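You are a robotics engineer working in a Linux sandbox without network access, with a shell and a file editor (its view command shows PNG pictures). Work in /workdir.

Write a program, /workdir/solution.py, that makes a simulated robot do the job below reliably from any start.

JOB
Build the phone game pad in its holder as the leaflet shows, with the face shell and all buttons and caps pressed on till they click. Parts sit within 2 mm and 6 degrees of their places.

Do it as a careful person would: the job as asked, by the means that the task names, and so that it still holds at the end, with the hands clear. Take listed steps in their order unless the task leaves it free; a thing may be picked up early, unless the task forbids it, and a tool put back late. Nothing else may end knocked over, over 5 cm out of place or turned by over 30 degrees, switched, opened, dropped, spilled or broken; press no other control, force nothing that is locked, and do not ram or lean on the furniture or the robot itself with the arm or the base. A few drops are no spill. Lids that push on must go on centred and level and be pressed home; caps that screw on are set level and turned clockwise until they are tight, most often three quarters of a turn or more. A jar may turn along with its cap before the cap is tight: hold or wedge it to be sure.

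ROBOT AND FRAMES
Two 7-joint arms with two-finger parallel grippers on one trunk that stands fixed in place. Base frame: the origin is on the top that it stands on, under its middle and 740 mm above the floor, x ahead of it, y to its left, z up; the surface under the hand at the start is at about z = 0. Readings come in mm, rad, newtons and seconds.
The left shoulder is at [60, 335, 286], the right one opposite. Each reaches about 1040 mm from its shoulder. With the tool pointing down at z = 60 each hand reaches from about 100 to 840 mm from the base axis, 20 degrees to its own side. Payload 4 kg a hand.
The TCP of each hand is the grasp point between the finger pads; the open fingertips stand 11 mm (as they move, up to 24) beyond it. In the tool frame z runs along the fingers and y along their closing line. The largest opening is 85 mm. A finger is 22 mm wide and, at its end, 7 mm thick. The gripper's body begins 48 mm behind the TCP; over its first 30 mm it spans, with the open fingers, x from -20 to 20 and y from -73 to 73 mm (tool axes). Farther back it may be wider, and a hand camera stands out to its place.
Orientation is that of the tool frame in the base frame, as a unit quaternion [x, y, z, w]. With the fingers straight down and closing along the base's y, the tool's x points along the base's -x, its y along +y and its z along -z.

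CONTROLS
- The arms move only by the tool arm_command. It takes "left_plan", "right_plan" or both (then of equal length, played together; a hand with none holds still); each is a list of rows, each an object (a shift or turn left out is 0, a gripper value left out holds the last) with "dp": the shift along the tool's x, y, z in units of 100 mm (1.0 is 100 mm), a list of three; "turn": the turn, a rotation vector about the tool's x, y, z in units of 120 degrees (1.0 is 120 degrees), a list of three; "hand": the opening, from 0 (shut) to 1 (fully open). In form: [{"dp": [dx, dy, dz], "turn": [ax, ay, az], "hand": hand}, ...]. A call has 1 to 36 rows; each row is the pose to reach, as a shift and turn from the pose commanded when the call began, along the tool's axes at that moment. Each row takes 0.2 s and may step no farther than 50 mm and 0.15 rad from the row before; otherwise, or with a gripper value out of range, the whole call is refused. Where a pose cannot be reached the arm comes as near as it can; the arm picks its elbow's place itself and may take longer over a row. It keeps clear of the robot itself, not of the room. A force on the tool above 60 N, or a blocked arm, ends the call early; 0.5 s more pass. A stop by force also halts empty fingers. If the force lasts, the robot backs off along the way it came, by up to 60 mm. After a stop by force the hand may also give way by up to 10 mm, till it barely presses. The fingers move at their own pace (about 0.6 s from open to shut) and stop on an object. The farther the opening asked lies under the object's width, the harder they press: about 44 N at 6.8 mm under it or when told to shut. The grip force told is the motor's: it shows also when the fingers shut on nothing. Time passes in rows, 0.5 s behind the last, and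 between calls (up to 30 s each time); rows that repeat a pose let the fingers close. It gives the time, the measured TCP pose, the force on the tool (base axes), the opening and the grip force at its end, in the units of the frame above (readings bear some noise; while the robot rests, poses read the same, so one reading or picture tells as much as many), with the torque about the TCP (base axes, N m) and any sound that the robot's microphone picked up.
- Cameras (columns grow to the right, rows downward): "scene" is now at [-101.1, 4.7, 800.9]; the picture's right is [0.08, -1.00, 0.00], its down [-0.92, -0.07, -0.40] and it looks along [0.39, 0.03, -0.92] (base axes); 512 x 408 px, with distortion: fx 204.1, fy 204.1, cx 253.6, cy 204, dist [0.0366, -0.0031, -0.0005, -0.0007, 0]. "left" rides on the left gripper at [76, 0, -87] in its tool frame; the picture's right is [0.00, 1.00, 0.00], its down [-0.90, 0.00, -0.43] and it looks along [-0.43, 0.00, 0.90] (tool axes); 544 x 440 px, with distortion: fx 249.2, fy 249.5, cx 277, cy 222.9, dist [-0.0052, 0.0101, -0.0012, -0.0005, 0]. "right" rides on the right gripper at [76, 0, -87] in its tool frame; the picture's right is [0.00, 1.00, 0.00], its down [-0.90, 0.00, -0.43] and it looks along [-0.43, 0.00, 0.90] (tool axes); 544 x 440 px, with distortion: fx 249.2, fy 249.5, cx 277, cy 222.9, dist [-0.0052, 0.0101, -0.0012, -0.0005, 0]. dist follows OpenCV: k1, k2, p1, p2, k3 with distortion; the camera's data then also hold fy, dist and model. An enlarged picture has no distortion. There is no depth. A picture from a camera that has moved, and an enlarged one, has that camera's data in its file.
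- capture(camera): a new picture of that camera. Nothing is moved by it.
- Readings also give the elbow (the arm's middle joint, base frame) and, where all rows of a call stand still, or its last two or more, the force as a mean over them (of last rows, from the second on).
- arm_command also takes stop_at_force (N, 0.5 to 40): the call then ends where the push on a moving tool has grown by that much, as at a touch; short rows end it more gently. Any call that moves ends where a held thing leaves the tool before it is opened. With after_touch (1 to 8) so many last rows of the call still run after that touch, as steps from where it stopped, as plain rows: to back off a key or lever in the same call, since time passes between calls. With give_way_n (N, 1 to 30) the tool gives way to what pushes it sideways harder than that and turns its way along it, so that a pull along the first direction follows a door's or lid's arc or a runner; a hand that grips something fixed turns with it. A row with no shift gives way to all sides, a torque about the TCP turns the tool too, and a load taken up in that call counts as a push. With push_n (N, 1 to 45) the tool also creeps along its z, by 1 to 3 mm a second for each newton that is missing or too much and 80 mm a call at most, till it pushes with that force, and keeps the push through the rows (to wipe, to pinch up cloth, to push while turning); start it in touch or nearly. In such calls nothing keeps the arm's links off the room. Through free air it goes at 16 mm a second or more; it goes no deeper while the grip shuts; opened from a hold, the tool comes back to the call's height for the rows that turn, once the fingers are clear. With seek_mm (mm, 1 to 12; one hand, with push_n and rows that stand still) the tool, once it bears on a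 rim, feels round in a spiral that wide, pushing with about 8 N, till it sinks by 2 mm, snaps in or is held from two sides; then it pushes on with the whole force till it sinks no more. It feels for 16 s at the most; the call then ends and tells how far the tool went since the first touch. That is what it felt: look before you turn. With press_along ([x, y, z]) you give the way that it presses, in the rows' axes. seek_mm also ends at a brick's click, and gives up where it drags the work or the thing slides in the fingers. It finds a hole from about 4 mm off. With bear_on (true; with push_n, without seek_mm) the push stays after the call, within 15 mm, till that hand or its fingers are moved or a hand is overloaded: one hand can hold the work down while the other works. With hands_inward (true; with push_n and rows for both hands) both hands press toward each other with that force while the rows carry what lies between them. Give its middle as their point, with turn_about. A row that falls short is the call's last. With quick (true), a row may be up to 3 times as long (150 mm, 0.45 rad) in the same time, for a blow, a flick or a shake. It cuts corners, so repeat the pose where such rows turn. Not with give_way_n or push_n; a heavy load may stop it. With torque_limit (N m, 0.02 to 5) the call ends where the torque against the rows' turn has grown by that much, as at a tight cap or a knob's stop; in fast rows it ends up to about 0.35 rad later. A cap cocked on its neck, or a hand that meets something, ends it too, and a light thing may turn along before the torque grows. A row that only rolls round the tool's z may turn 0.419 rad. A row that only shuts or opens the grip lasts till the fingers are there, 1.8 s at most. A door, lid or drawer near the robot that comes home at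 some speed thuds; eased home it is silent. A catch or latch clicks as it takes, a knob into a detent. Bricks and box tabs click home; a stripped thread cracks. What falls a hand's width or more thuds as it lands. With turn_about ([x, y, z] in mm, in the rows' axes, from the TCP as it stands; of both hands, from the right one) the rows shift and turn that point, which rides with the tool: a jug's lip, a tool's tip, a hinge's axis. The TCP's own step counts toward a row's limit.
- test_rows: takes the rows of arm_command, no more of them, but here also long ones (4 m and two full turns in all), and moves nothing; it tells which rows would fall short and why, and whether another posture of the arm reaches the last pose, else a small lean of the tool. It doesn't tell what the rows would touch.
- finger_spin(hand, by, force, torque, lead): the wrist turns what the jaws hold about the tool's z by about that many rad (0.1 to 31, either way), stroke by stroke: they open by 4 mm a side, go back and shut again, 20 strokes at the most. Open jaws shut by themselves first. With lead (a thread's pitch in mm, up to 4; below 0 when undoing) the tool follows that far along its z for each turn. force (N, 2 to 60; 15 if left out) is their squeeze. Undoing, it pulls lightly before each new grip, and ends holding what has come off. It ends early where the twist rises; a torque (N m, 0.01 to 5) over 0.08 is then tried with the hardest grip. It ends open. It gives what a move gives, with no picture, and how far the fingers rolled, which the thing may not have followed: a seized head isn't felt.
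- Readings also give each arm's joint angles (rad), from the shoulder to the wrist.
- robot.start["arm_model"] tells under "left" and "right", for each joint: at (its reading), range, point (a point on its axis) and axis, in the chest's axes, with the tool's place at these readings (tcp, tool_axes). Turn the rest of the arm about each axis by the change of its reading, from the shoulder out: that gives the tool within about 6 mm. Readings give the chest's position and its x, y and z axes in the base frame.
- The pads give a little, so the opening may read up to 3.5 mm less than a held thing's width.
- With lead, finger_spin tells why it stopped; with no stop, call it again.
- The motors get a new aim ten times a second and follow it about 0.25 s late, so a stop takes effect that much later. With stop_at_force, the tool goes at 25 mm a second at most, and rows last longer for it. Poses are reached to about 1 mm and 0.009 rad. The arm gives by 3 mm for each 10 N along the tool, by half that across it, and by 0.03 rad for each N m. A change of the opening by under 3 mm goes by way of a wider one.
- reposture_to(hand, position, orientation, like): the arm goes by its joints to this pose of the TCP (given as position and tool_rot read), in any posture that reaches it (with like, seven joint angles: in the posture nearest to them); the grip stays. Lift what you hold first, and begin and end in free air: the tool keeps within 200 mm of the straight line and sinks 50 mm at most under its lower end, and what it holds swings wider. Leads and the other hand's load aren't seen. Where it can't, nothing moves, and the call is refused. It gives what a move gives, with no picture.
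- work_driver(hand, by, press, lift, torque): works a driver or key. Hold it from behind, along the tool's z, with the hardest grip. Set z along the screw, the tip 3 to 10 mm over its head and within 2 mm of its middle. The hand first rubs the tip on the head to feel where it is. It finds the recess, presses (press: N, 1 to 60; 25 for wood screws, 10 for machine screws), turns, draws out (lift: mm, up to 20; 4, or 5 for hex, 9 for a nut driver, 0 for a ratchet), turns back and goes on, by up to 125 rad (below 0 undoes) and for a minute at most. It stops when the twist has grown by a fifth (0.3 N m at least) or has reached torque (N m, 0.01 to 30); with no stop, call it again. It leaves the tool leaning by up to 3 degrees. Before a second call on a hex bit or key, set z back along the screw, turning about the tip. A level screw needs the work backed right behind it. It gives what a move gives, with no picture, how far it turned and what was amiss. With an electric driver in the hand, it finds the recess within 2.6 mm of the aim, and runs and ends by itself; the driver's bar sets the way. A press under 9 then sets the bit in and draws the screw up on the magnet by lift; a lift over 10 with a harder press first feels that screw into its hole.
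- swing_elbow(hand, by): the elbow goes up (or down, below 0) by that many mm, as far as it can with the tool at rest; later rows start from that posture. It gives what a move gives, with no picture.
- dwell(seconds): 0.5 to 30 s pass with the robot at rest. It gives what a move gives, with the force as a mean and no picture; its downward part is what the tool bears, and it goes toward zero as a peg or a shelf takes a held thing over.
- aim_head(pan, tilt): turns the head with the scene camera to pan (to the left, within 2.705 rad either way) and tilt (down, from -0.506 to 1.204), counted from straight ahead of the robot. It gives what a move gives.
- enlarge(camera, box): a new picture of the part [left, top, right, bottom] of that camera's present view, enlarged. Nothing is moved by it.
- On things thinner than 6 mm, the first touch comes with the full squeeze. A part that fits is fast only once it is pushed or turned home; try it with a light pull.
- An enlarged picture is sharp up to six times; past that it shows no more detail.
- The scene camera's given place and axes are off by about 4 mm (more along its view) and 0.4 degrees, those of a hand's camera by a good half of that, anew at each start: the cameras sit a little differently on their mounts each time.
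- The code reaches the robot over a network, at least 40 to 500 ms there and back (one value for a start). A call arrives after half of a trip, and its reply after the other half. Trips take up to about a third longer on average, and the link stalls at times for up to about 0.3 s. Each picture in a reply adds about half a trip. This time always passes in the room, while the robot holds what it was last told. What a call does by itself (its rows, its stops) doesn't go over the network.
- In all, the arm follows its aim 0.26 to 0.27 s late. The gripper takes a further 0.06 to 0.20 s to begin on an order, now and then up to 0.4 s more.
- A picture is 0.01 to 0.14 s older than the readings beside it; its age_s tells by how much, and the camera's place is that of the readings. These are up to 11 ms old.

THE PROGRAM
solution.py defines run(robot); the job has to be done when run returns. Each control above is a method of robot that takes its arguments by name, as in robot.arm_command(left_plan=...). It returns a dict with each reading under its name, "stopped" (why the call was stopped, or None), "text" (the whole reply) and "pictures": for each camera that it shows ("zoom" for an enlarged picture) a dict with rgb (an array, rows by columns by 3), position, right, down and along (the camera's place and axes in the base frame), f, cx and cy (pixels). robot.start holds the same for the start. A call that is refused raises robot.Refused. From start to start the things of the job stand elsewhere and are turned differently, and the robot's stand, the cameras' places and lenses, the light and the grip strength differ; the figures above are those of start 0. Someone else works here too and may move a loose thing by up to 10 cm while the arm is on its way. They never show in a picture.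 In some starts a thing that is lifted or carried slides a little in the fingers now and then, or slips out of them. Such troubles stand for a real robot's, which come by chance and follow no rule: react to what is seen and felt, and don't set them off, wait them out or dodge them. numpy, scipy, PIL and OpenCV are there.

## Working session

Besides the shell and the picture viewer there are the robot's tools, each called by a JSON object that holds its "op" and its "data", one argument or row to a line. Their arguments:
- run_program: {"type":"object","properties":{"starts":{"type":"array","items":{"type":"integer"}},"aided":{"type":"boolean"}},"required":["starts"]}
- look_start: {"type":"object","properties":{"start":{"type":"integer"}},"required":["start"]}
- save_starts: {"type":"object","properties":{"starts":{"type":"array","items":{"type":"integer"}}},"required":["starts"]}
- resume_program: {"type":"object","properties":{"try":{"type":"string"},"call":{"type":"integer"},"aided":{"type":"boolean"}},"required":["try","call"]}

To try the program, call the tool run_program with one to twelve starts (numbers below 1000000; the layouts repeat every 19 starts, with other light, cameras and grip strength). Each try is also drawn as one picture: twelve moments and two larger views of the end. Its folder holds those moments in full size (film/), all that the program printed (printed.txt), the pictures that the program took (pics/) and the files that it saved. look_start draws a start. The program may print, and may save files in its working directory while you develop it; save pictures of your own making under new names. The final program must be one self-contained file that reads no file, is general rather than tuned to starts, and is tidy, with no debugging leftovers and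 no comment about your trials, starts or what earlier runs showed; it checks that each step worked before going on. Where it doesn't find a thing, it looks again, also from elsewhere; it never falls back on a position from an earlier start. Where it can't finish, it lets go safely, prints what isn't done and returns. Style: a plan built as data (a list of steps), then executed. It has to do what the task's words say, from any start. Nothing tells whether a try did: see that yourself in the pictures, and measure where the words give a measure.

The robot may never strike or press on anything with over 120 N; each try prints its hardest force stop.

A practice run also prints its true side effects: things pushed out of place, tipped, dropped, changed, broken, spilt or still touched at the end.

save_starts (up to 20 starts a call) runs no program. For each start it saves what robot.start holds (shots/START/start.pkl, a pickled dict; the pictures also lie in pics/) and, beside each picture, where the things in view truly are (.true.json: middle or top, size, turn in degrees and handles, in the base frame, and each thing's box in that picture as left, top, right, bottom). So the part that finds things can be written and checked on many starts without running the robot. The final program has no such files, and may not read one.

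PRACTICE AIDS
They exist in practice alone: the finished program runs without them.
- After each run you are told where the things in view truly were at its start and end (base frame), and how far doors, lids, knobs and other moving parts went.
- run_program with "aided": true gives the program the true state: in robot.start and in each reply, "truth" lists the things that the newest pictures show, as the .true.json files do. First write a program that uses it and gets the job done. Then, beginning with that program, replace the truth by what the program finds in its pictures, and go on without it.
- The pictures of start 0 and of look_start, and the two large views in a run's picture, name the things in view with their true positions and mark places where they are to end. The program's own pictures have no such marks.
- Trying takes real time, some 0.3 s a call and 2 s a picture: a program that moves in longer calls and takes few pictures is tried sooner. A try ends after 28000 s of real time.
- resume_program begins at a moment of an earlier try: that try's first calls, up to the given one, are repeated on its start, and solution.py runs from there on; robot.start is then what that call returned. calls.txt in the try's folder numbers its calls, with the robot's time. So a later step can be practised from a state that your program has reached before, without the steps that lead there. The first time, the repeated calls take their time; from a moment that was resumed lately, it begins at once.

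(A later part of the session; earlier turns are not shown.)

```bash
cd /workdir && cat src/a_head.py src/b_parts.py
```

```text
"""Builds the phone game pad in its holder, step by step as the leaflet shows.

Lengths are in mm and angles in rad; poses are 4 x 4 matrices in the base frame.
A part's frame has its origin in the middle of its underside. In the built pad, x runs
toward the play buttons and y away from the thumb sticks.
"""
import re
from collections import Counter, namedtuple
from copy import copy
from dataclasses import dataclass, field
from functools import lru_cache
from itertools import product

import cv2
import numpy as np
from numpy.lib.stride_tricks import sliding_window_view
from scipy import ndimage
from scipy.spatial import ConvexHull
from scipy.spatial.transform import Rotation

PI = np.pi
DOWN = np.diag([1.0, -1.0, -1.0, 1.0])
np.set_printoptions(suppress=True, precision=2, linewidth=160)  #D
RECORD = []  #D


def log(*words):  #D
    print(' ', *[('%.2f' % w) if isinstance(w, (float, np.floating)) else w for w in words], flush=True)  #D


class Trouble(Exception):
    """Something did not go as it should."""


class Refusal(Trouble):
    """A move or call is not possible; nothing has moved."""


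class Slip(Trouble):
    """The held thing has left the fingers."""


# ---------------------------------------------------------------- geometry

def pose(x=0.0, y=0.0, z=0.0, yaw=0.0):
    c, s = np.cos(yaw), np.sin(yaw)
    return np.array([[c, -s, 0, x], [s, c, 0, y], [0, 0, 1, z], [0, 0, 0, 1.0]])


def twist(v):
    """The pose made of the shift v[:3] and the rotation vector v[3:]."""
    m = np.eye(4)
    m[:3, 3] = v[:3]
    m[:3, :3] = cv2.Rodrigues(np.array(v[3:6], float))[0]
    return m


def lean(angle):
    """The turn about y that tips z toward x."""
    return twist([0, 0, 0, 0, angle, 0])


def untwist(m):
    return np.r_[m[:3, 3], Rotation.from_matrix(m[:3, :3]).as_rotvec()]


def inv(m):
    return np.linalg.inv(m)


def between(a, b, share):
    return a @ twist(share * untwist(inv(a) @ b))


def carry(m, points):
    return np.asarray(points, float) @ m[:3, :3].T + m[:3, 3]


def yaw_of(m):
    return np.arctan2(m[1, 0], m[0, 0])


def tilt_of(m):
    return np.arccos(np.clip(m[2, 2], -1, 1))


def wrap(angle, period=2 * PI):
    return (angle + period / 2) % period - period / 2


def norm(v):
    return np.linalg.norm(v, axis=-1)


def apart(a, b):
    """The level distance of two poses."""
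    return norm(a[:2, 3] - b[:2, 3])


def rounded(length, width, radius=0.0, x=0.0, y=0.0):
    """The outline of a rectangle with round corners, anticlockwise."""
    points = []
    for k, (sx, sy) in enumerate(((1, 1), (-1, 1), (-1, -1), (1, -1))):
        for a in np.linspace(0, PI / 2, 7 if radius > 1.5 else 2) + k * PI / 2:
            points.append((x + sx * (length / 2 - radius) + radius * np.cos(a),
                           y + sy * (width / 2 - radius) + radius * np.sin(a)))
    points = np.array(points)
    return points[norm(points - np.roll(points, 1, 0)) > 1e-6]


def circle(radius, x=0.0, y=0.0, corners=24):
    a = np.arange(corners) * 2 * PI / corners
    return np.c_[x + radius * np.cos(a), y + radius * np.sin(a)]


class Prism:
    """A solid over a convex outline, from one height to another."""

    def __init__(self, outline, low, high):
        self.outline, self.low, self.high = outline, low, high
        side = np.roll(outline, -1, 0) - outline
        out = np.c_[side[:, 1], -side[:, 0], np.zeros(len(side))] / norm(side)[:, None]
        self.normals = np.r_[out, [[0, 0, 1], [0, 0, -1]]]
        self.offsets = np.r_[(out[:, :2] * outline).sum(1), high, -low]
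        self.corners = np.array([(*p, z) for z in (low, high) for p in outline])
        self.bounds = self.corners.min(0), self.corners.max(0)

    def at(self, place):
        """The same solid, moved to a pose."""
        moved = copy(self)
        moved.normals = self.normals @ place[:3, :3].T
        moved.offsets = self.offsets + moved.normals @ place[:3, 3]
        moved.corners = carry(place, self.corners)
        moved.bounds = moved.corners.min(0), moved.corners.max(0)
        return moved

    def distance(self, points):
        """About how far the points lie outside."""
        d = points @ self.normals.T - self.offsets
        side, end = d[..., :-2].max(-1), d[..., -2:].max(-1)
        return np.where((side > 0) & (end > 0), np.hypot(side, end), np.maximum(side, end))

    def hides(self, points, eye, margin=-0.3):
        """Whether the solid, grown by the margin, stands between the points and the eye."""
        depth = self.offsets + margin - points @ self.normals.T
        rate = (eye - points) @ self.normals.T
        t = depth / np.where(np.abs(rate) < 1e-9, 1e-9, rate)
        enter = np.where(rate < -1e-9, t, 0).max(-1)
        leave = np.where(rate >= -1e-9, t, 1).min(-1)
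        return enter < leave


def box(x0, x1, y0, y1, z0, z1):
    return Prism(np.array([(x0, y0), (x1, y0), (x1, y1), (x0, y1)], float), z0, z1)


def rod(a, b, radius, beyond=0.0):
    """A round bar from a to b that reaches a little beyond both."""
    a, b = np.array(a, float), np.array(b, float)
    along = (b - a) / norm(b - a)
    side = np.cross(along, np.eye(3)[np.abs(along).argmin()])
    side /= norm(side)
    place = np.eye(4)
    place[:3] = np.c_[side, np.cross(along, side), along, a]
    return Prism(circle(radius * 1.02, corners=12), -beyond, norm(b - a) + beyond).at(place)


def clearance(points, solids, enough):
    """The least distance of the points from the solids, up to as much as is enough."""
    low, high = points.min(0) - enough, points.max(0) + enough
    near = [s for s in solids if (s.bounds[0] < high).all() and (s.bounds[1] > low).all()]
    return min([enough] + [s.distance(points).min() for s in near])


def grid(*axes):
    return np.stack(np.meshgrid(*axes, indexing='ij'), -1)


def rim(outline, z, facing=0, closed=True, gap=1.5):
    """Sample points along a level edge, as rows of place, direction and two sides from which it is seen.

    Facing 1 marks an edge that is seen only from outside the outline, -1 only from inside.
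    """
    ends = np.r_[outline, outline[:1]] if closed else np.asarray(outline, float)
    way = np.r_[0, np.cumsum(norm(np.diff(ends, axis=0)))]
    count = max(int(way[-1] / gap), 2)
    s = (np.arange(count) + 0.5) * way[-1] / count
    k = np.searchsorted(way, s) - 1
    along = np.c_[(ends[k + 1] - ends[k]) / (way[k + 1] - way[k])[:, None], np.zeros(count)]
    place = np.c_[ends[k], np.full(count, z)] + along * (s - way[k])[:, None]
    side = facing * np.cross(along, [0, 0, 1]) + [0, 0, facing == 0]
    return np.c_[place, along, side, side]


def line(x0, y0, x1, y1, z, facing=0, gap=1.5):
    return rim([(x0, y0), (x1, y1)], z, facing, False, gap)


def mirrored(edge):
    """The edge with its three mirror images about the x and y axes."""
    return np.vstack([edge * np.tile([sx, sy, 1], 4) for sx in (1, -1) for sy in (1, -1)])


class Piece(Prism):
    """A convex piece of a thing in one tint, with sample points on its edges and its faces."""

    def __init__(self, corners, tint, gap):
        hull = ConvexHull(corners)
        planes = hull.equations[np.unique(hull.equations.round(4) + 0, axis=0, return_index=True)[1]]
        self.corners, self.tint, self.normals, self.offsets = corners, tint, planes[:, :3], -planes[:, 3]
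        edges = []
        for (face, k), other in np.ndenumerate(hull.neighbors):
            sides, (a, b) = hull.equations[[face, other], :3], corners[np.delete(hull.simplices[face], k)]
            if other > face and sides[0] @ sides[1] < 0.9999:
                count = round(norm(b - a) / gap)
                edges += [np.r_[a + (b - a) * (n + 0.5) / count, (b - a) / norm(b - a), sides.ravel()] for n in range(count)]
        self.edges = np.reshape(edges, (-1, 12))
        step = 1.5 * gap
        points = grid(*[np.arange(low - 0.37 * step, high + step, step) for low, high in zip(corners.min(0), corners.max(0))])
        points = points.reshape(-1, 3)
        heights = points @ self.normals.T - self.offsets
        near, face = np.nonzero(np.abs(heights) < step / 2)
        points = points[near] - heights[near, face, None] * self.normals[face]
        on_face = (points @ self.normals.T - self.offsets).max(1) < 1e-3
        self.faces = np.c_[points, step ** 2 * self.normals[face]][on_face]


# ---------------------------------------------------------------- the parts

# A tint is a colour against the mat's, in logarithms: brightness, then red and blue less green.
WHITE, SILVER, GREY = (0.48, 0.10, 0.05), (0.31, 0.09, 0.07), (-0.07, 0.09, 0.11)
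SLATE, BLACK, GREEN = (-0.40, 0.10, 0.11), (-0.68, 0.11, 0.08), (-0.27, -0.50, -0.27)
ORANGE, BRASS, RED = (-0.05, 0.63, -0.65), (-0.15, 0.32, -0.75), (-0.65, 1.10, 0.0)
BLUE, GOLD = (0.40, -0.15, 0.15), (0.30, 0.28, -1.25)
NEUTRAL = np.float32([0.10, 0.07])


@dataclass(eq=False)
class Shape:
    """A kind of thing: what it looks like and how the fingers can take it."""
    name: str
    body: Prism                   # a solid that encloses it
    solids: list                  # what stands up from it, hiding edges or barring fingers
    edges: list                   # those that show well when it stands upright
    patches: list                 # tints, each with points that have it; the main one first
    period: float = 2 * PI        # the turn that maps it on itself; 0 if it is round
    spans: tuple = ()             # turns of the hand with the width between the fingers; the best first
    tip: float = 0.0              # the height of the fingertips over its underside in a grip
    rest: float = 0.0             # the height of the stand that it comes on
    even: tuple = ()              # sets of points that look even only if it lies the right way round
    pieces: list = None           # its convex pieces, each as corners and tint
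    floor: list = None            # the solids from which the others stand up

    def __post_init__(self):
        self.edges = np.vstack(self.edges)
        self.height, self.radius = self.body.high, norm(self.body.outline).max()
        self.large = self.radius > 50
        self.pieces = [Piece(corners, tint, max(0.7, self.radius / 20))
                       for corners, tint in self.pieces or [(self.body.corners, self.patches[0][0])]]
        self.floor = [self.body] if self.floor is None else self.floor
        self.points = np.vstack([piece.corners for piece in self.pieces])
        self.middle = (self.points.min(0) + self.points.max(0)) / 2
        self.size, self.area = norm(self.points - self.middle).max(), ConvexHull(self.points).area / 4
        self.tumbled = copy(self)     # as it shows from any side
        if not self.large:
            self.tumbled.solids, self.tumbled.edges = self.pieces, np.vstack([piece.edges for piece in self.pieces])


def spots(outline, z):
    return np.c_[outline, np.full(len(outline), z)]


def bevelled(length, width, radius, low, high, below=0.4, above=0.4):
    """The corners of a rounded block with a bevel below and one above."""
    return np.vstack([spots(rounded(length - 2 * inset, width - 2 * inset, max(radius - inset, 0)), z)
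                      for inset, z in ((below, low), (0, low + below), (0, high - above), (above, high))])


def block(name, length, width, radius, height, bevel, tint, tip, marks=()):
    """A plain part with a bevel round its underside, and maybe coloured marks on its top."""
    body = Prism(rounded(length, width, radius), 0, height)
    gap = np.clip(length / 25, 0.5, 1)
    edges = [rim(body.outline, height - 0.4, 0, gap=gap), rim(body.outline, max(bevel, 0.5), 1, gap=gap)]
    patches = [(tint, spots(body.outline[::2] * 0.5, height))]
    patches += [(mark, spots((outline + outline.mean(0)) / 2, height)) for outline, mark in marks]
    pieces = [(bevelled(length, width, radius, 0, height, bevel), tint)]
    pieces += [(Prism(outline, height - 0.8, height + 0.05).corners, mark) for outline, mark in marks]
    return Shape(name, body, [body], edges, patches, 2 * PI if marks else PI * (length > width),
                 ((0, width), (PI / 2, length)), tip, pieces=pieces)


def holder_shape():
    plate = rounded(200, 110, 7)
    walls = [Prism(rounded(45, 4.7, 0, x, y), 12, 17.6) for x in (-52.7, 52.7) for y in (-32.9, 32.9)]
    walls += [Prism(rounded(4.7, 61, 0, x, 0), 12, 17.6) for x in (-72.9, 72.9)]
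    edges = [rim(plate, 12, -1, gap=4),
             *[mirrored(line(74, 35.3, 31, 35.3, z, facing)) for z, facing in ((17.6, -1), (12, 1))],
             *[mirrored(line(75.25, 0, 75.25, 34, z, facing)) for z, facing in ((17.6, -1), (12, 1))]]
    patches = [(SLATE, spots(rounded(176, 88, 9), 12)), (ORANGE, mirrored(line(35, 33, 70, 33, 17, gap=8))[:, :3])]
    return Shape('holder', Prism(plate, 0, 12), walls, edges, patches, PI)


def lower_shape():
    outline = rounded(139.6, 59.6, 19.8)
    posts = [Prism(circle(3, x, y), 2, 12) for x in (-29, 29) for y in (-22, 22)]
    pins = [Prism(circle(2.1, x, -22), 12, 17.5) for x in (-29, 29)]
    edges = [rim(outline, 10.4, -1, gap=2.5), rim(rounded(140, 60, 20), 0.3, 1, gap=2.5),
             rim(rounded(136, 56, 18), 2, -1, gap=2.5),
             mirrored(line(21.4, 0, 21.4, 14, 2, -1)), mirrored(line(22.9, 0, 22.9, 15, 4.4, -1)),
             mirrored(line(21, 14.4, 12, 14.4, 2, -1)), mirrored(line(22, 15.9, 12, 15.9, 4.4, -1)),
             mirrored(line(50, 12.4, 39, 12.4, 2, -1)), mirrored(line(52, 13.9, 37, 13.9, 4.4, -1)),
             np.vstack([rim(p.outline, 12, 0, gap=1) for p in posts])]
    tops = [spots(np.r_[circle(1, x, 22), circle(2, x, 22)], 12) for x in (-29, 29)]
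    wall = spots(rounded(138, 58, 19), 8.4)
    floor = [Prism(outline, 0, 2.5)] + [rod(a, b, 2) for a, b in zip(wall, np.roll(wall, 1, 0))]
    return Shape('lower shell', Prism(outline, 0, 12), posts + pins, edges, [(GREY, spots(rounded(116, 16, 8), 2))],
                 spans=((0, 60),), tip=2.5, even=tops, pieces=[(Prism(outline, 0, 10.4).corners, GREY)], floor=floor)


def board_shape():
    outline = rounded(135, 55, 18)
    switches = [Prism(rounded(13.5, 5.5, 0, x, y), 1.6, 6.6) for x, y in ((-34, 22.5), (0, 14), (34, 22.5))]
    brackets = [Prism(rounded(19.8, 19.8, 0, x, -12), 1.6, 4.2) for x in (-16.3, 16.3)]
    edges = [rim(outline, 1.5, -1, gap=2.5), rim(outline, 0, 1, gap=2.5),
             *[rim(s.outline, 6.6, 0, gap=1) for s in switches],
             *[rim(circle(2.6, x, -22), 1.6, 0, gap=1) for x in (-29, 29)],
             *[rim(circle(2.4, x, -2), 4, 0, gap=1) for x in (-46, 46)]]
    slab = Prism(outline, 0, 1.6)
    return Shape('circuit board', Prism(outline, 0, 6.6), switches + brackets, edges,
                 [(GREEN, spots(rounded(126, 44, 16), 1.6))], spans=((0, 55),), tip=-1.0, rest=11,
                 pieces=[(slab.corners, GREEN)], floor=[slab])


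def face_shape():
    holes = [rounded(23.2, 7.2, 2.5, -34, 22.4), rounded(23.2, 7.2, 2.5, 34, 22.4), rounded(14.8, 8.8, 4.3, 0, 13.9),
             circle(6, -16.4, -12), circle(6, 16.4, -12), circle(6.4, -45.8, -2)]
    buttons = [(34.4, -2), (46, 9.6), (57.6, -2), (46, -13.6)]
    outline = rounded(140, 60, 20)
    edges = [rim(outline, 16, 0, gap=2.5), *[rim(h, 15.8, 1) for h in holes], *[rim(h, 13.4, -1) for h in holes],
             *[rim(circle(7.1, *b), 16.4) for b in buttons]]
    patches = [(WHITE, spots([(x, 4) for x in range(-30, 21, 5)] + [(x, -25) for x in range(-45, 46, 15)], 16))]
    return Shape('face shell', Prism(outline, 0, 16.4), [], edges, patches, spans=((0, 60),), tip=5.0)


def motor_shape():
    base, clamp = Prism(rounded(12, 24, 0.8), 0, 2.5), Prism(rounded(12, 8, 0.8, 0, -4), 0, 9.7)
    edges = [rim(base.outline, 0.4, 1, gap=0.7), rim(base.outline, 2.2, -1, gap=0.7), rim(clamp.outline, 9.4, gap=0.7)]
    patches = [(BLACK, spots(rounded(7, 4, 1, 0, -4), 9.7)), (BRASS, spots(rounded(4, 2, 0.5, 0, 8), 8))]
    solids = [base, clamp, rod((0, -11, 5.3), (0, 11.3, 5.3), 4.1)]
    pieces = [(base.corners, BLACK), (clamp.corners, BLACK), (rod((0, -11, 5.3), (0, 4, 5.3), 4.1).corners, SILVER),
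              (rod((0, 6, 5.3), (0, 11, 5.3), 4.1).corners, BRASS)]
    return Shape('rumble motor', Prism(base.outline, 0, 9.7), solids, edges, patches,
                 spans=((PI / 2, 12), (0, 24)), tip=4.5, pieces=pieces, floor=[])


def stick_shape():
    cube = Prism(rounded(15.7, 15.7, 0.6), 0, 8)
    edges = [rim(cube.outline, 7.8, gap=0.7), rim(cube.outline, 0.4, 1, gap=0.7), rim(circle(5.5), 8, gap=0.7)]
    patches = [(SILVER, spots(rounded(12.5, 12.5, 0.8), 8)), (ORANGE, spots(circle(3.8, corners=8), 8))]
    solids = [cube, Prism(circle(2), 8, 16)]
    pieces = [(cube.corners, SILVER), (solids[1].corners, WHITE), (Prism(circle(5.5), 7.2, 8.05).corners, ORANGE)]
    return Shape('stick module', Prism(cube.outline, 0, 16), solids, edges, patches, PI / 2, ((0, 16),), 4.0,
                 pieces=pieces, floor=[])


def rubber_shape():
    body = Prism(circle(16.5, corners=48), 0, 5)
    edges = [rim(body.outline, 5, gap=1), rim(body.outline, 0, 1, gap=1), rim(circle(2.7), 5, gap=0.7)]
    return Shape('contact rubber', body, [body], edges, [(BLUE, spots(circle(10, corners=8), 5))],
                 0, ((0, 33),), 1.3, rest=11)


def cap_shape():
    disc = Prism(circle(9, corners=48), 7, 14.6)
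    edges = [rim(disc.outline, 14.2, -1, gap=0.7), rim(disc.outline, 7, 1, gap=0.7)]
    return Shape('thumb cap', Prism(circle(9), 0, 14.6), [disc], edges, [(BLACK, spots(circle(6, corners=8), 14.6))],
                 0, ((0, 18),), 8.5, pieces=[(bevelled(18, 18, 9, 7.5, 15), BLACK), (bevelled(9.5, 9.5, 4.75, 0, 8.5), BLACK)])


def cross_shape():
    arms = [Prism(rounded(25, 8, 1), 9, 14.6), Prism(rounded(8, 25, 1), 9, 14.6)]
    edges = np.vstack([rim(arm.outline, z, facing, gap=0.7) for arm in arms for z, facing in ((14.35, -1), (9, 1))])
    return Shape('direction cross', Prism(circle(13), 0, 14.6), arms, [edges[np.abs(edges[:, :2]).max(1) > 4.5]],
                 [(BLACK, spots(circle(9, corners=4), 14.6))], PI / 2, ((0, 25), (PI / 4, 22.5)), 9.8,
                 pieces=[(s.corners, BLACK) for s in arms + [Prism(circle(5.7), 0, 9.5)]], floor=[])


HOLDER, LOWER, BOARD, FACE = holder_shape(), lower_shape(), board_shape(), face_shape()
BATTERY = block('battery', 41.7, 27.7, 2, 8, 0.5, WHITE, 2.8, [(rounded(4, 26, 0, -18.3), GOLD)])
MOTOR, STICK, RUBBER, CAP, CROSS = motor_shape(), stick_shape(), rubber_shape(), cap_shape(), cross_shape()
BAR = block('shoulder bar', 22, 6, 2, 12, 0.7, ORANGE, 7.0)
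HOME = block('home button', 14, 8, 3.9, 11, 0.8, RED, 6.0)
TEAL = block('teal button', 10, 10, 5, 12, 1, (0.13, -0.85, 0.03), 7.0)
PURPLE = block('purple button', 10, 10, 5, 12, 1, (-0.48, 0.54, 0.80), 7.0)
YELLOW = block('yellow button', 10, 10, 5, 12, 1, GOLD, 7.0)
PINK = block('pink button', 10, 10, 5, 12, 1, (0.0, 0.52, 0.27), 7.0)


# ---------------------------------------------------------------- the plan

@dataclass(eq=False)
class Step:
    shape: Shape
    onto: Shape
    seat: np.ndarray              # in the frame of the part that it goes onto
    depth: float                  # the height over the seat at which it starts to fit in
    let_go: float = 0.0           # the height over the seat at which the fingers let go of it
    press: float = 0.0            # the force that presses it on, if it has to click


PLAN = [
    Step(LOWER, HOLDER, pose(0, 0, 12), 6),
    Step(BATTERY, LOWER, pose(0, 0, 2), 3),
    Step(MOTOR, LOWER, pose(-44.5, 0, 2.2), 3),
    Step(MOTOR, LOWER, pose(44.5, 0, 2.2), 3),
    Step(BOARD, LOWER, pose(0, 0, 12.5), 6),
    Step(RUBBER, BOARD, pose(-46, -2, 1.6), 3),
    Step(RUBBER, BOARD, pose(46, -2, 1.6), 3),
    Step(STICK, BOARD, pose(-16.3, -12, 1.9), 3),
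    Step(STICK, BOARD, pose(16.3, -12, 1.9), 3),
    Step(FACE, LOWER, pose(0, 0, 10.8), 11, 0.0, 15),
    Step(HOME, FACE, pose(0, 13.9, 9.4), 7, 3.0, 8),
    Step(BAR, FACE, pose(-34, 22.4, 8.8), 7.5, 2.8, 8),
    Step(BAR, FACE, pose(34, 22.4, 8.8), 7.5, 2.8, 8),
    Step(PURPLE, FACE, pose(46, 9.6, 9.3), 7, 2.3, 8),
    Step(TEAL, FACE, pose(34.4, -2, 9.3), 7, 2.3, 8),
    Step(PINK, FACE, pose(46, -13.6, 9.3), 7, 2.3, 8),
    Step(YELLOW, FACE, pose(57.6, -2, 9.3), 7, 2.3, 8),
    Step(CROSS, FACE, pose(-45.8, -2, 9.3), 7, 0.0, 8),
    Step(CAP, FACE, pose(-16.35, -12, 13.0), 7, 0.0, 8),
    Step(CAP, FACE, pose(16.35, -12, 13.0), 7, 0.0, 8),
]
```

```bash
cd /workdir && cat src/c_vision.py
```

```text
# ---------------------------------------------------------------- seeing

class View:
    """An undistorted picture with its camera's pose."""

    def __init__(self, picture, correction=np.eye(4)):
        self.rgb = picture['rgb']
        self.told = np.eye(4)
        self.told[:3] = np.array([picture[k] for k in ('right', 'down', 'along', 'position')]).T
        self.camera = self.told @ correction
        self.f, self.centre = picture['f'], np.array([picture['cx'], picture['cy']])
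        self.size = np.array(self.rgb.shape[1::-1])
        self.blockers = []

    @property
    def eye(self):
        return self.camera[:3, 3]

    def project(self, points):
        v = (points - self.eye) @ self.camera[:3, :3]
        return self.f * v[..., :2] / np.maximum(v[..., 2:], 1.0) + self.centre

    def shows(self, points, border=3):
        uv = self.project(points)
        seen = ((uv > border) & (uv < self.size - 1 - border)).all(-1)
        for solid in self.blockers:
            seen &= ~solid.hides(points, self.eye, 0.7)
        return seen

    def sample(self, uv, image):
        uv = uv.astype(np.float32)
        return cv2.remap(image, uv[..., 0], uv[..., 1], cv2.INTER_LINEAR, borderMode=cv2.BORDER_REPLICATE)

    def smoothed(self, sigma):
        return cv2.GaussianBlur(self.rgb.astype(np.float32), (0, 0), sigma)

    def scale(self, point):
        """Pixels for each mm at this point."""
        return self.f / ((point - self.eye) @ self.camera[:3, 2])


def tints_of(rgb):
    log = np.log(np.float32(rgb) + 10)
    return np.stack([log[..., 1], log[..., 0] - log[..., 1], log[..., 2] - log[..., 1]], -1)


def likeness(tints, tint):
    """From 0 to 1: how well the tints match one, which glare may have made paler and brighter."""
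    hue, seen = np.float32(tint[1:]) - NEUTRAL, tints[..., 1:] - NEUTRAL
    full = np.clip(seen @ hue / (hue @ hue + 1e-6), 0.45 if norm(hue) > 0.1 else 1.0, 1.3)
    off = norm(seen - full[..., None] * hue) / (0.045 + 0.12 * norm(hue))
    light = (tints[..., 0] - tint[0] - 0.5 * norm(hue) * np.maximum(1 - full, 0)) / (0.24 + 0.1 * norm(hue))
    return np.exp(-0.5 * (off ** 2 + light ** 2))


def visible_edges(view, shape, place):
    """The points and directions, in the shape's frame, of those edges that the view shows."""
    edges = shape.edges
    eye = carry(inv(place), view.eye)
    ray = eye - edges[:, :3]
    first, second = ((side * ray).sum(1) > 0.06 * norm(ray) for side in (edges[:, 6:9], edges[:, 9:]))
    bend = (edges[:, 6:9] * edges[:, 9:]).sum(1)
    edges = edges[(first != second) | first & ((bend < 0.8) | (bend > 0.9999))]
    for solid in shape.solids:
        edges = edges[~solid.hides(edges[:, :3], eye)]
    edges = edges[view.shows(carry(place, edges[:, :3]))]
    return edges[:, :3], edges[:, 3:6]


def edge_maps(image):
    """For each of 16 directions a map, from 0 to 1, of the edges across it."""
    gx, gy = np.gradient(np.log(image + 15), axis=(0, 1))
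    slopes = np.array([norm(gx * np.cos(a) + gy * np.sin(a)) for a in np.arange(16) * PI / 16])
    slopes = np.maximum(slopes - np.roll(slopes, 8, 0), 0)
    return [cv2.GaussianBlur((s / (s + 0.03)).astype(np.float32), (0, 0), 0.9) for s in slopes]


def map_for(along):
    """Which of the edge maps show edges that run in these directions."""
    return np.round((np.arctan2(along[:, 1], along[:, 0]) + PI / 2) * 16 / PI).astype(int) % 16


def search(view, shape, guess, reach, turn):
    """The upright pose, within this reach and turn of the guess, at which the edges match best."""
    scale = view.scale(guess[:3, 3])
    grain = max(reach / 22, 0.3, 0.8 / scale)
    steps = int(reach / grain)
    half = int((shape.radius + 1.2 * shape.height) / grain) + steps + 4
    level = guess[2, 3] + shape.height
    axis = np.arange(-half, half + 1) * grain
    xs, ys = np.meshgrid(guess[0, 3] + axis, guess[1, 3] + axis, indexing='ij')
    uv = view.project(np.dstack([xs, ys, np.full_like(xs, level)]))
    maps = edge_maps(view.sample(uv, view.smoothed(max(0.6, 0.6 * grain * scale))))
    turn = min(turn, shape.period / 2)
    best = (guess, 0.0)
    for yaw in np.linspace(-turn, turn, 2 * int(np.ceil(turn * shape.radius / grain / 2)) + 1):
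        place = guess @ pose(yaw=yaw)
        points, along = visible_edges(view, shape, place)
        if len(points) < len(shape.edges) / 8:
            continue
        ray, along = carry(place, points) - view.eye, along @ place[:3, :3].T
        flat = view.eye + ray * (level - view.eye[2]) / ray[:, 2:]
        cells = np.round((flat[:, :2] - guess[:2, 3]) / grain).astype(int) + half - steps
        cells = np.clip(cells, 0, 2 * (half - steps))
        total = sum(maps[b][i:i + 2 * steps + 1, j:j + 2 * steps + 1] for b, (i, j) in zip(map_for(along), cells))
        i, j = np.unravel_index(total.argmax(), total.shape)
        if total[i, j] / len(points) > best[1]:
            best = (pose((i - steps) * grain, (j - steps) * grain) @ place, total[i, j] / len(points))
    return best


def edge_offsets(view, shape, place, reach):
    """Looks for the shape's edges in the picture, up to reach to either side of each.

    Gives the edges' points, their normals in the picture, the pixels found and a weight for each.
    """
    points, along = visible_edges(view, shape, place)
    if len(points) < 8:
        raise Trouble('the %s is out of view' % shape.name)
    uv = view.project(carry(place, points))
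    tangent = view.project(carry(place, points + 0.3 * along)) - uv
    normal = tangent[:, ::-1] * [1, -1] / norm(tangent)[:, None]
    span = max(reach * view.scale(place[:3, 3]), 1.5)
    s = np.arange(-np.ceil(span) - 2, np.ceil(span) + 2.1, 0.5)
    image = view.smoothed(max(0.8, span / 7))
    across = uv[:, None] + s[:, None] * normal[:, None]
    profile = np.mean([view.sample(across + k * tangent[:, None], image) for k in (-1, 0, 1)], 0)
    slope = norm(profile[:, 2:] - profile[:, :-2])
    slope /= norm(profile.mean(1))[:, None] + 20
    s = s[1:-1]
    peak = (slope[:, 1:-1] >= slope[:, :-2]) & (slope[:, 1:-1] > slope[:, 2:])
    k = (peak * slope[:, 1:-1] * np.exp(-(s[1:-1] / span) ** 2)).argmax(1) + 1
    before, top, after = (slope[np.arange(len(k)), k + d] for d in (-1, 0, 1))
    offset = s[k] + np.clip(0.25 * (before - after) / (before - 2 * top + after - 1e-9), -0.5, 0.5)
    weight = top ** 2 / (top ** 2 + 0.012 ** 2) * peak.any(1)
    return points, normal, uv + offset[:, None] * normal, weight


def solve(misfit, weight, spread, tolerance):
    """Robust least squares for small changes; spread is how large each change may be expected."""
    x = np.zeros(len(spread))
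    now = misfit(x)
    slope = np.array([(misfit(d * 1e-3) - now) * 1e3 for d in np.diag(spread)]).T
    for _ in range(6):
        w = weight / (1 + ((now + slope @ x) / tolerance) ** 2) / tolerance ** 2
        x = -np.linalg.solve(slope.T @ (slope * w[:, None]) + np.eye(len(x)), slope.T @ (w * now))
    return x * spread


UPRIGHT = (3, 3, 0, 0, 0, 0.1)
FREE = (3, 3, 3, 0.1, 0.1, 0.1)


def fit(views, shape, place, spread=UPRIGHT, reaches=(1.2, 0.8, 0.5, 0.4), tolerance=0.35):
    """Fits the shape's pose to pictures; also gives the share of its edges found within the tolerance."""
    def misfit(x):
        return np.concatenate([((view.project(carry(place @ twist(x), points)) - found) * normal).sum(1) / scale
                               for view, scale, (points, normal, found, _) in zip(views, scales, edges)])

    spread = np.array(spread) * [1, 1, 1, 1, 1, shape.period > 0]
    scales = [view.scale(place[:3, 3]) for view in views]
    for reach in reaches:
        edges = [edge_offsets(view, shape, place, reach) for view in views]
        weight = np.concatenate([e[3] for e in edges])
        change = solve(misfit, weight, spread, reach / 2)
        share = np.mean(weight * (np.abs(misfit(change)) < max(tolerance, 1.0 / min(scales))))
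        place = place @ twist(change)
    return place, share


def recognise(view, shape, guess, reach, turn):
    """The pose of a shape that lies near the guess, or turned by half, and the share of its edges found."""
    found = []
    for half in (0, PI) if shape.period > PI else (0,):
        place, share = fit([view], shape, search(view, shape, guess @ pose(yaw=half), reach, turn)[0])
        greys = [view.sample(view.project(carry(place, points))[None], view.smoothed(1)).sum(-1) for points in shape.even]
        doubt = 0.03 * half / PI + 3 * sum(grey.std() / grey.mean() for grey in greys)
        found.append((share - doubt, place, share))
    log('recognise', shape.name, [round(f[0], 2) for f in found])  #D
    return max(found, key=lambda f: f[0])[1:]


def calibrate(views, shape, place, freedom, doubt=0.1):
    """The correction of a camera's mount and the shape's pose, from views of a fixed thing.

    Also gives, for each view, the share of the edges that then lie where they should.
    """
    def best_fit(view):
        guesses = (search(view, shape, place @ pose(z=z), 25, 0.06)[0] for z in range(-12, 13, 3))
        return max((fit([view], shape, guess, FREE, (2, 2, 1.2, 0.8, 0.5)) for guess in guesses), key=lambda f: f[1])[0]

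    def misfits(x):
        for view, (points, normal, found, _) in zip(views, edges):
            view.camera = view.told @ correction @ twist(x[:6])
            seen = view.project(carry(place @ twist(x[6:]), points))
            yield ((seen - found) * normal).sum(1) / view.scale(place[:3, 3])

    correction, spread = np.eye(4), np.r_[4, 4, 6, 0.007, 0.007, 0.007, freedom]
    edges = [edge_offsets(view, shape, best_fit(view), 0.5) for view in views]
    for tolerance, reach in ((5, 0), (1, 0), (0.4, 0), (0.4, 1.2), (0.3, 0.8), (0.2, 0.5)):
        if reach:
            edges = [edge_offsets(view, shape, place, reach) for view in views]
        weights = [e[3] for e in edges]
        trusted = min(1, (tolerance / doubt) ** 2) * np.concatenate(weights)
        change = solve(lambda x: np.concatenate(list(misfits(x))), trusted, spread, tolerance)
        shares = [np.mean(weight * (np.abs(misfit) < 0.4)) for weight, misfit in zip(weights, misfits(change))]
        correction, place = correction @ twist(change[:6]), place @ twist(change[6:])
    return correction, place, np.array(shares)


def odds_of(view, shape, mat, point):
    """For each tint of the shape, a map of the log odds that a pixel shows it and not the surroundings.

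    A colour belongs to the surroundings if the picture has more of it than the shape could account for.
    """
    def cells(tints):
        return tuple(np.clip((tints - [2.3, -2, -2]) / [0.1, 0.025, 0.025], 0, [33, 159, 159]).round().astype(int).T)

    def density(tints, blur):
        counts = np.zeros((34, 160, 160), np.float32)
        np.add.at(counts, cells(tints), 1 / len(tints))
        return ndimage.gaussian_filter(counts, blur)

    def lit(tint):
        shade, full, mirror = grid(np.linspace(-1.1, 0.3, 15), np.linspace(0.35, 1.45, 30), np.linspace(0, 1, 5)).reshape(-1, 3).T
        hue = NEUTRAL + np.outer(full, tint[1:] - NEUTRAL) - np.outer(mirror * (1 if tint is SILVER else -0.5 * np.minimum(shade, 0)), NEUTRAL)
        return density(mat + np.c_[tint[0] + shade, hue], 1.2 + 2 * norm(tint[1:] - NEUTRAL))

    tints = tints_of(view.smoothed(1)).reshape(-1, 3)
    own = 2 * (shape.size * view.scale(point)) ** 2 / len(tints) / (2 * PI) ** 1.5
    usual = np.maximum(density(tints[::5], 1) - own * (not shape.large), 1e-5)
    if shape.large:
        usual = np.minimum(usual, 1e-4)
    usual += 0.3 * density(mat + np.outer(np.linspace(-1.2, 0.4, 17), [1, 0, 0]), 1)
    seen = cells(tints)
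    return {tint: np.clip(np.log(lit(tint)[seen] / usual[seen] + 1e-9), -2, 2).reshape(view.rgb.shape[:2])
            for tint in {piece.tint for piece in shape.pieces}}


def silhouette(view, solids):
    """The pixels that the solids cover."""
    mask = np.zeros(view.rgb.shape[:2], np.uint8)
    for solid in solids:
        cv2.fillConvexPoly(mask, cv2.convexHull(np.int32(view.project(solid.corners).clip(-9999, 9999))), 1)
    return mask


def gather(views, shape, point, reach, solids):
    """The places, within reach of a point and outside the solids, where the views' odds agree best."""
    axis = np.arange(-reach, reach + 1, 2.0)
    cells = grid(point[0] + axis, point[1] + axis, np.arange(1, 56, 2.0))
    flat = cells.reshape(len(axis), -1, 3)
    odds = [np.where(view.shows(flat), view.sample(view.project(flat), np.max(list(view.odds.values()), 0)), 0.5)
            for view in views]
    odds = np.maximum(np.min(odds, 0), 0).reshape(cells.shape[:3]) * (np.sum(np.array(odds) != 0.5, 0) > 1).reshape(cells.shape[:3])
    for solid in solids:
        near = ((cells > solid.bounds[0] - 1) & (cells < solid.bounds[1] + 1)).all(-1) & (odds > 0)
        odds[near] *= solid.distance(cells[near]) > 1
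    odds = ndimage.gaussian_filter(odds, np.array([1, 1, 0]) * shape.radius / 7 + 1)
    peaks = (odds > max(0.1, odds.max() / 3)) & (odds == ndimage.maximum_filter(odds, int(shape.size) + 2))
    log('gather', np.sort(odds[peaks])[::-1][:4], odds.max())  #D
    return cells[peaks][np.argsort(-odds[peaks])[:3]]


class Matcher:
    """Rates poses of a shape round a point by the colours and edges that a view shows there."""

    def __init__(self, view, shape, point, reach):
        self.view, self.shape = view, shape
        grain = max(0.5, shape.size / 25, 1 / view.scale(point))
        self.zoom, self.steps = grain * view.scale(point), int(1.6 * reach / grain)
        self.half, self.middle = int(1.4 * shape.size / grain) + 2, view.project(point)
        axis = np.arange(-self.half - self.steps, self.half + self.steps + 1)
        uv = self.middle + self.zoom * grid(axis, axis)
        maps = edge_maps(view.sample(uv, view.smoothed(0.5 * self.zoom)))
        maps += [view.sample(uv, cv2.GaussianBlur(view.odds[piece.tint], (0, 0), 0.7 * self.zoom)) for piece in shape.pieces]
        self.windows = sliding_window_view(np.array(maps), [2 * self.steps + 1] * 2, (1, 2))

    def rate(self, place, shifts):
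        """The ratings of a pose, moved by each of the shifts."""
        view, shape = self.view, self.shape.tumbled
        points, along = visible_edges(view, shape, place)
        along = view.project(carry(place, points + along)) - view.project(carry(place, points))
        kinds, weights = map_for(along), np.full(len(points), 1 / (len(points) + 10))
        eye = carry(inv(place), view.eye)
        for k, piece in enumerate(shape.pieces):
            area = piece.faces[:, 3:] @ eye / norm(eye)
            seen = area > 0
            for other in shape.pieces:
                if other is not piece:
                    seen[seen] = ~other.hides(piece.faces[seen, :3], eye, 0)
            points, kinds = np.r_[points, piece.faces[seen, :3]], np.r_[kinds, np.full(seen.sum(), 16 + k)]
            weights = np.r_[weights, area[seen] * COLOURS / shape.area]
        cells = np.round((view.project(carry(place, points)) - self.middle) / self.zoom).astype(int) + self.half
        ratings = np.tensordot(np.float32(weights), self.windows[kinds, *np.clip(cells, 0, 2 * self.half).T], 1)
        middle = carry(place, shape.middle)
        moves = (view.project(middle + shifts) - view.project(middle)) / self.zoom + self.steps
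        return view.sample(moves[None, :, ::-1], ratings)[0]


COLOURS = 0.2


def attitude(views, shape, point):
    """The pose of a shape that lies anyhow near a point, and a rating of how well the views bear it out."""
    def best_shift(place, shifts):
        ratings = np.mean([matcher.rate(place, shifts) for matcher in matchers], 0)
        return ratings.max(), pose(*shifts[ratings.argmax()]) @ place

    def refined(place):
        try:
            place, share = fit(views, shape.tumbled, place, (3, 3, 3, 0.2, 0.2, 0.2), reaches, 0.2)
        except Trouble:
            return -1, place
        return (share + best_shift(place, np.zeros((1, 3)))[0]) / 2, place

    reach = 4 + 0.3 * shape.size
    reaches = (5, 4, 3, 2, 2, 1.2, 0.8, 0.5) if shape.large else (2, 1.5, 1, 0.7, 0.5, 0.3)
    matchers = [Matcher(view, shape, point, reach) for view in views]
    shifts = grid(*[np.linspace(-reach, reach, 23)] * 3).reshape(-1, 3)
    turns = np.arange(0, (shape.period or 0.1) - 0.01, PI / 4 if shape is CROSS else PI / 2)
    lies = [lean(tilt) @ pose(yaw=turn) for tilt in np.radians([55, 90, 130]) for turn in turns]
    lies = [(lie, yaw) for lie in lies for yaw in np.arange(20) * PI / 10] * (not shape.large)
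    lies += [(lie, yaw) for lie in (np.eye(4), DOWN)[:2 - shape.large] for yaw in np.arange(0, shape.period or 0.1, 3.5 / shape.radius)]
    found = sorted((best_shift(pose(*point, yaw) @ lie @ pose(*-shape.middle), shifts) for lie, yaw in lies), key=lambda f: -f[0])
    rating, place = max((refined(place) for _, place in found[:10]), key=lambda f: f[0])
    flips = [pose(yaw=PI)] if shape.large else [lean(PI), DOWN]
    rivals = [(rating, place)] + [refined(place @ pose(*shape.middle) @ flip @ pose(*-shape.middle)) for flip in flips]
    log('attitude', np.array([found[0][0]] + [r[0] for r in rivals]))  #D
    return max(rivals, key=lambda f: f[0])[::-1]


AHEAD, BEHIND, ASIDE = 800, 60, 900
CELL_X, CELL_Y = np.mgrid[AHEAD:-BEHIND:-2, ASIDE:-ASIDE:-2] - 0.5


class Overhead(View):
    """Pictures taken from one place, joined into a view straight down with a pixel for each mm of table.

    Its maps have a cell for each 2 mm; free marks the cells in which the table is in plain sight.
    """

    def __init__(self, views, hiding):
        x, y, z = views[0].eye
        rgb = np.zeros((AHEAD + BEHIND, 2 * ASIDE, 3), np.uint8)
        super().__init__({'rgb': rgb, 'right': (0, -1, 0), 'down': (-1, 0, 0), 'along': (0, 0, -1),
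                          'position': (x, y, z), 'f': z, 'cx': ASIDE - y, 'cy': AHEAD - x})
        shown = np.zeros(rgb.shape[:2], bool)
        for view in views:
            lens = np.array([[view.f, 0, view.centre[0]], [0, view.f, view.centre[1]], [0, 0, 1]])
            mapping = lens @ view.camera[:3, :3].T @ [[0, -1, AHEAD - x], [-1, 0, ASIDE - y], [0, 0, -z]]
            source = np.dstack([view.rgb, np.pad(np.full(view.size[::-1] - 4, 255, np.uint8), 2)])
            flat = cv2.warpPerspective(source, mapping, rgb.shape[1::-1], flags=cv2.INTER_LINEAR | cv2.WARP_INVERSE_MAP)
            inside = flat[..., 3] == 255
            rgb[inside] = flat[inside, :3]
            shown |= inside
        self.tints = tints_of(cv2.resize(rgb, None, fx=0.5, fy=0.5, interpolation=cv2.INTER_AREA))
        self.free = shown[::2, ::2] & shown[1::2, 1::2]
        self.cover(hiding, 6)
        self.plain = None

    def silhouette(self, solids, margin):
        mask = np.zeros(self.free.shape, np.uint8)
        for solid in solids:
            if solid.bounds[0][2] < self.eye[2] - 30:
                corners = np.minimum(solid.corners, [np.inf, np.inf, self.eye[2] - 30])
                cv2.fillConvexPoly(mask, cv2.convexHull(np.int32(self.project(corners) / 2)), 1)
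        return cv2.dilate(mask, np.ones((margin + 1, margin + 1))) > 0

    def cover(self, solids, margin):
        self.free &= ~self.silhouette(solids, margin)

    def level(self, sure):
        """Takes the mat's colour and shading out of the tints; most of the sure cells show the mat."""
        usual = np.median(self.tints[self.free & sure], 0)
        off = cv2.blur(self.tints, (3, 3)) - usual
        self.plain = self.free & (norm(off[..., 1:]) < 0.055) & (np.abs(off[..., 0]) < 0.7)
        weight = np.float32(ndimage.binary_erosion(self.plain, iterations=2))[..., None]
        total = cv2.GaussianBlur(np.dstack([off * weight, weight]), (0, 0), 14)
        self.tints = self.tints - usual - total[..., :3] / (total[..., 3:] + 1e-3)

    def colour_match(self, shape, place):
        """How well the picture has the shape's colours at this pose."""
        matches = []
        for tint, points in shape.patches:
            uv = (self.project(carry(place, points))[None] - 0.5) / 2
            matches.append(np.median(likeness(self.sample(uv, self.tints), tint)))
        return np.mean(matches)

    def blobs(self, shape, count):
        """Up to count places on the table at which the picture has the shape's main colour."""
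        tint, points = shape.patches[0]
        alike = cv2.GaussianBlur(np.float32(likeness(self.tints, tint) * self.free), (0, 0), shape.radius / 6 + 0.5)
        peaks = np.argwhere((alike > 0.12) & (alike == ndimage.maximum_filter(alike, int(shape.radius) + 2)))
        cells = sorted(map(tuple, peaks), key=lambda c: -alike[c])[:count]
        rays = [np.array([CELL_X[cell], CELL_Y[cell], 0]) - self.eye for cell in cells]
        return [self.eye + ray * (1 - (shape.rest + points[0, 2]) / self.eye[2]) for ray in rays]

    def sightings(self, shape, count):
        """Up to count poses at which the shape may stand, each with a score from 0 to 1."""
        found = []
        for x, y, _ in self.blobs(shape, count):
            place, edges = search(self, shape, pose(x, y, shape.rest), 4 + 0.4 * shape.radius, PI)
            turns = (0, PI) if shape.period > PI and len(shape.patches) > 1 else (0,)
            colour, turn = max((self.colour_match(shape, place @ pose(yaw=t)), t) for t in turns)
            found.append((edges * np.sqrt(colour), place @ pose(yaw=turn)))
        return found
```

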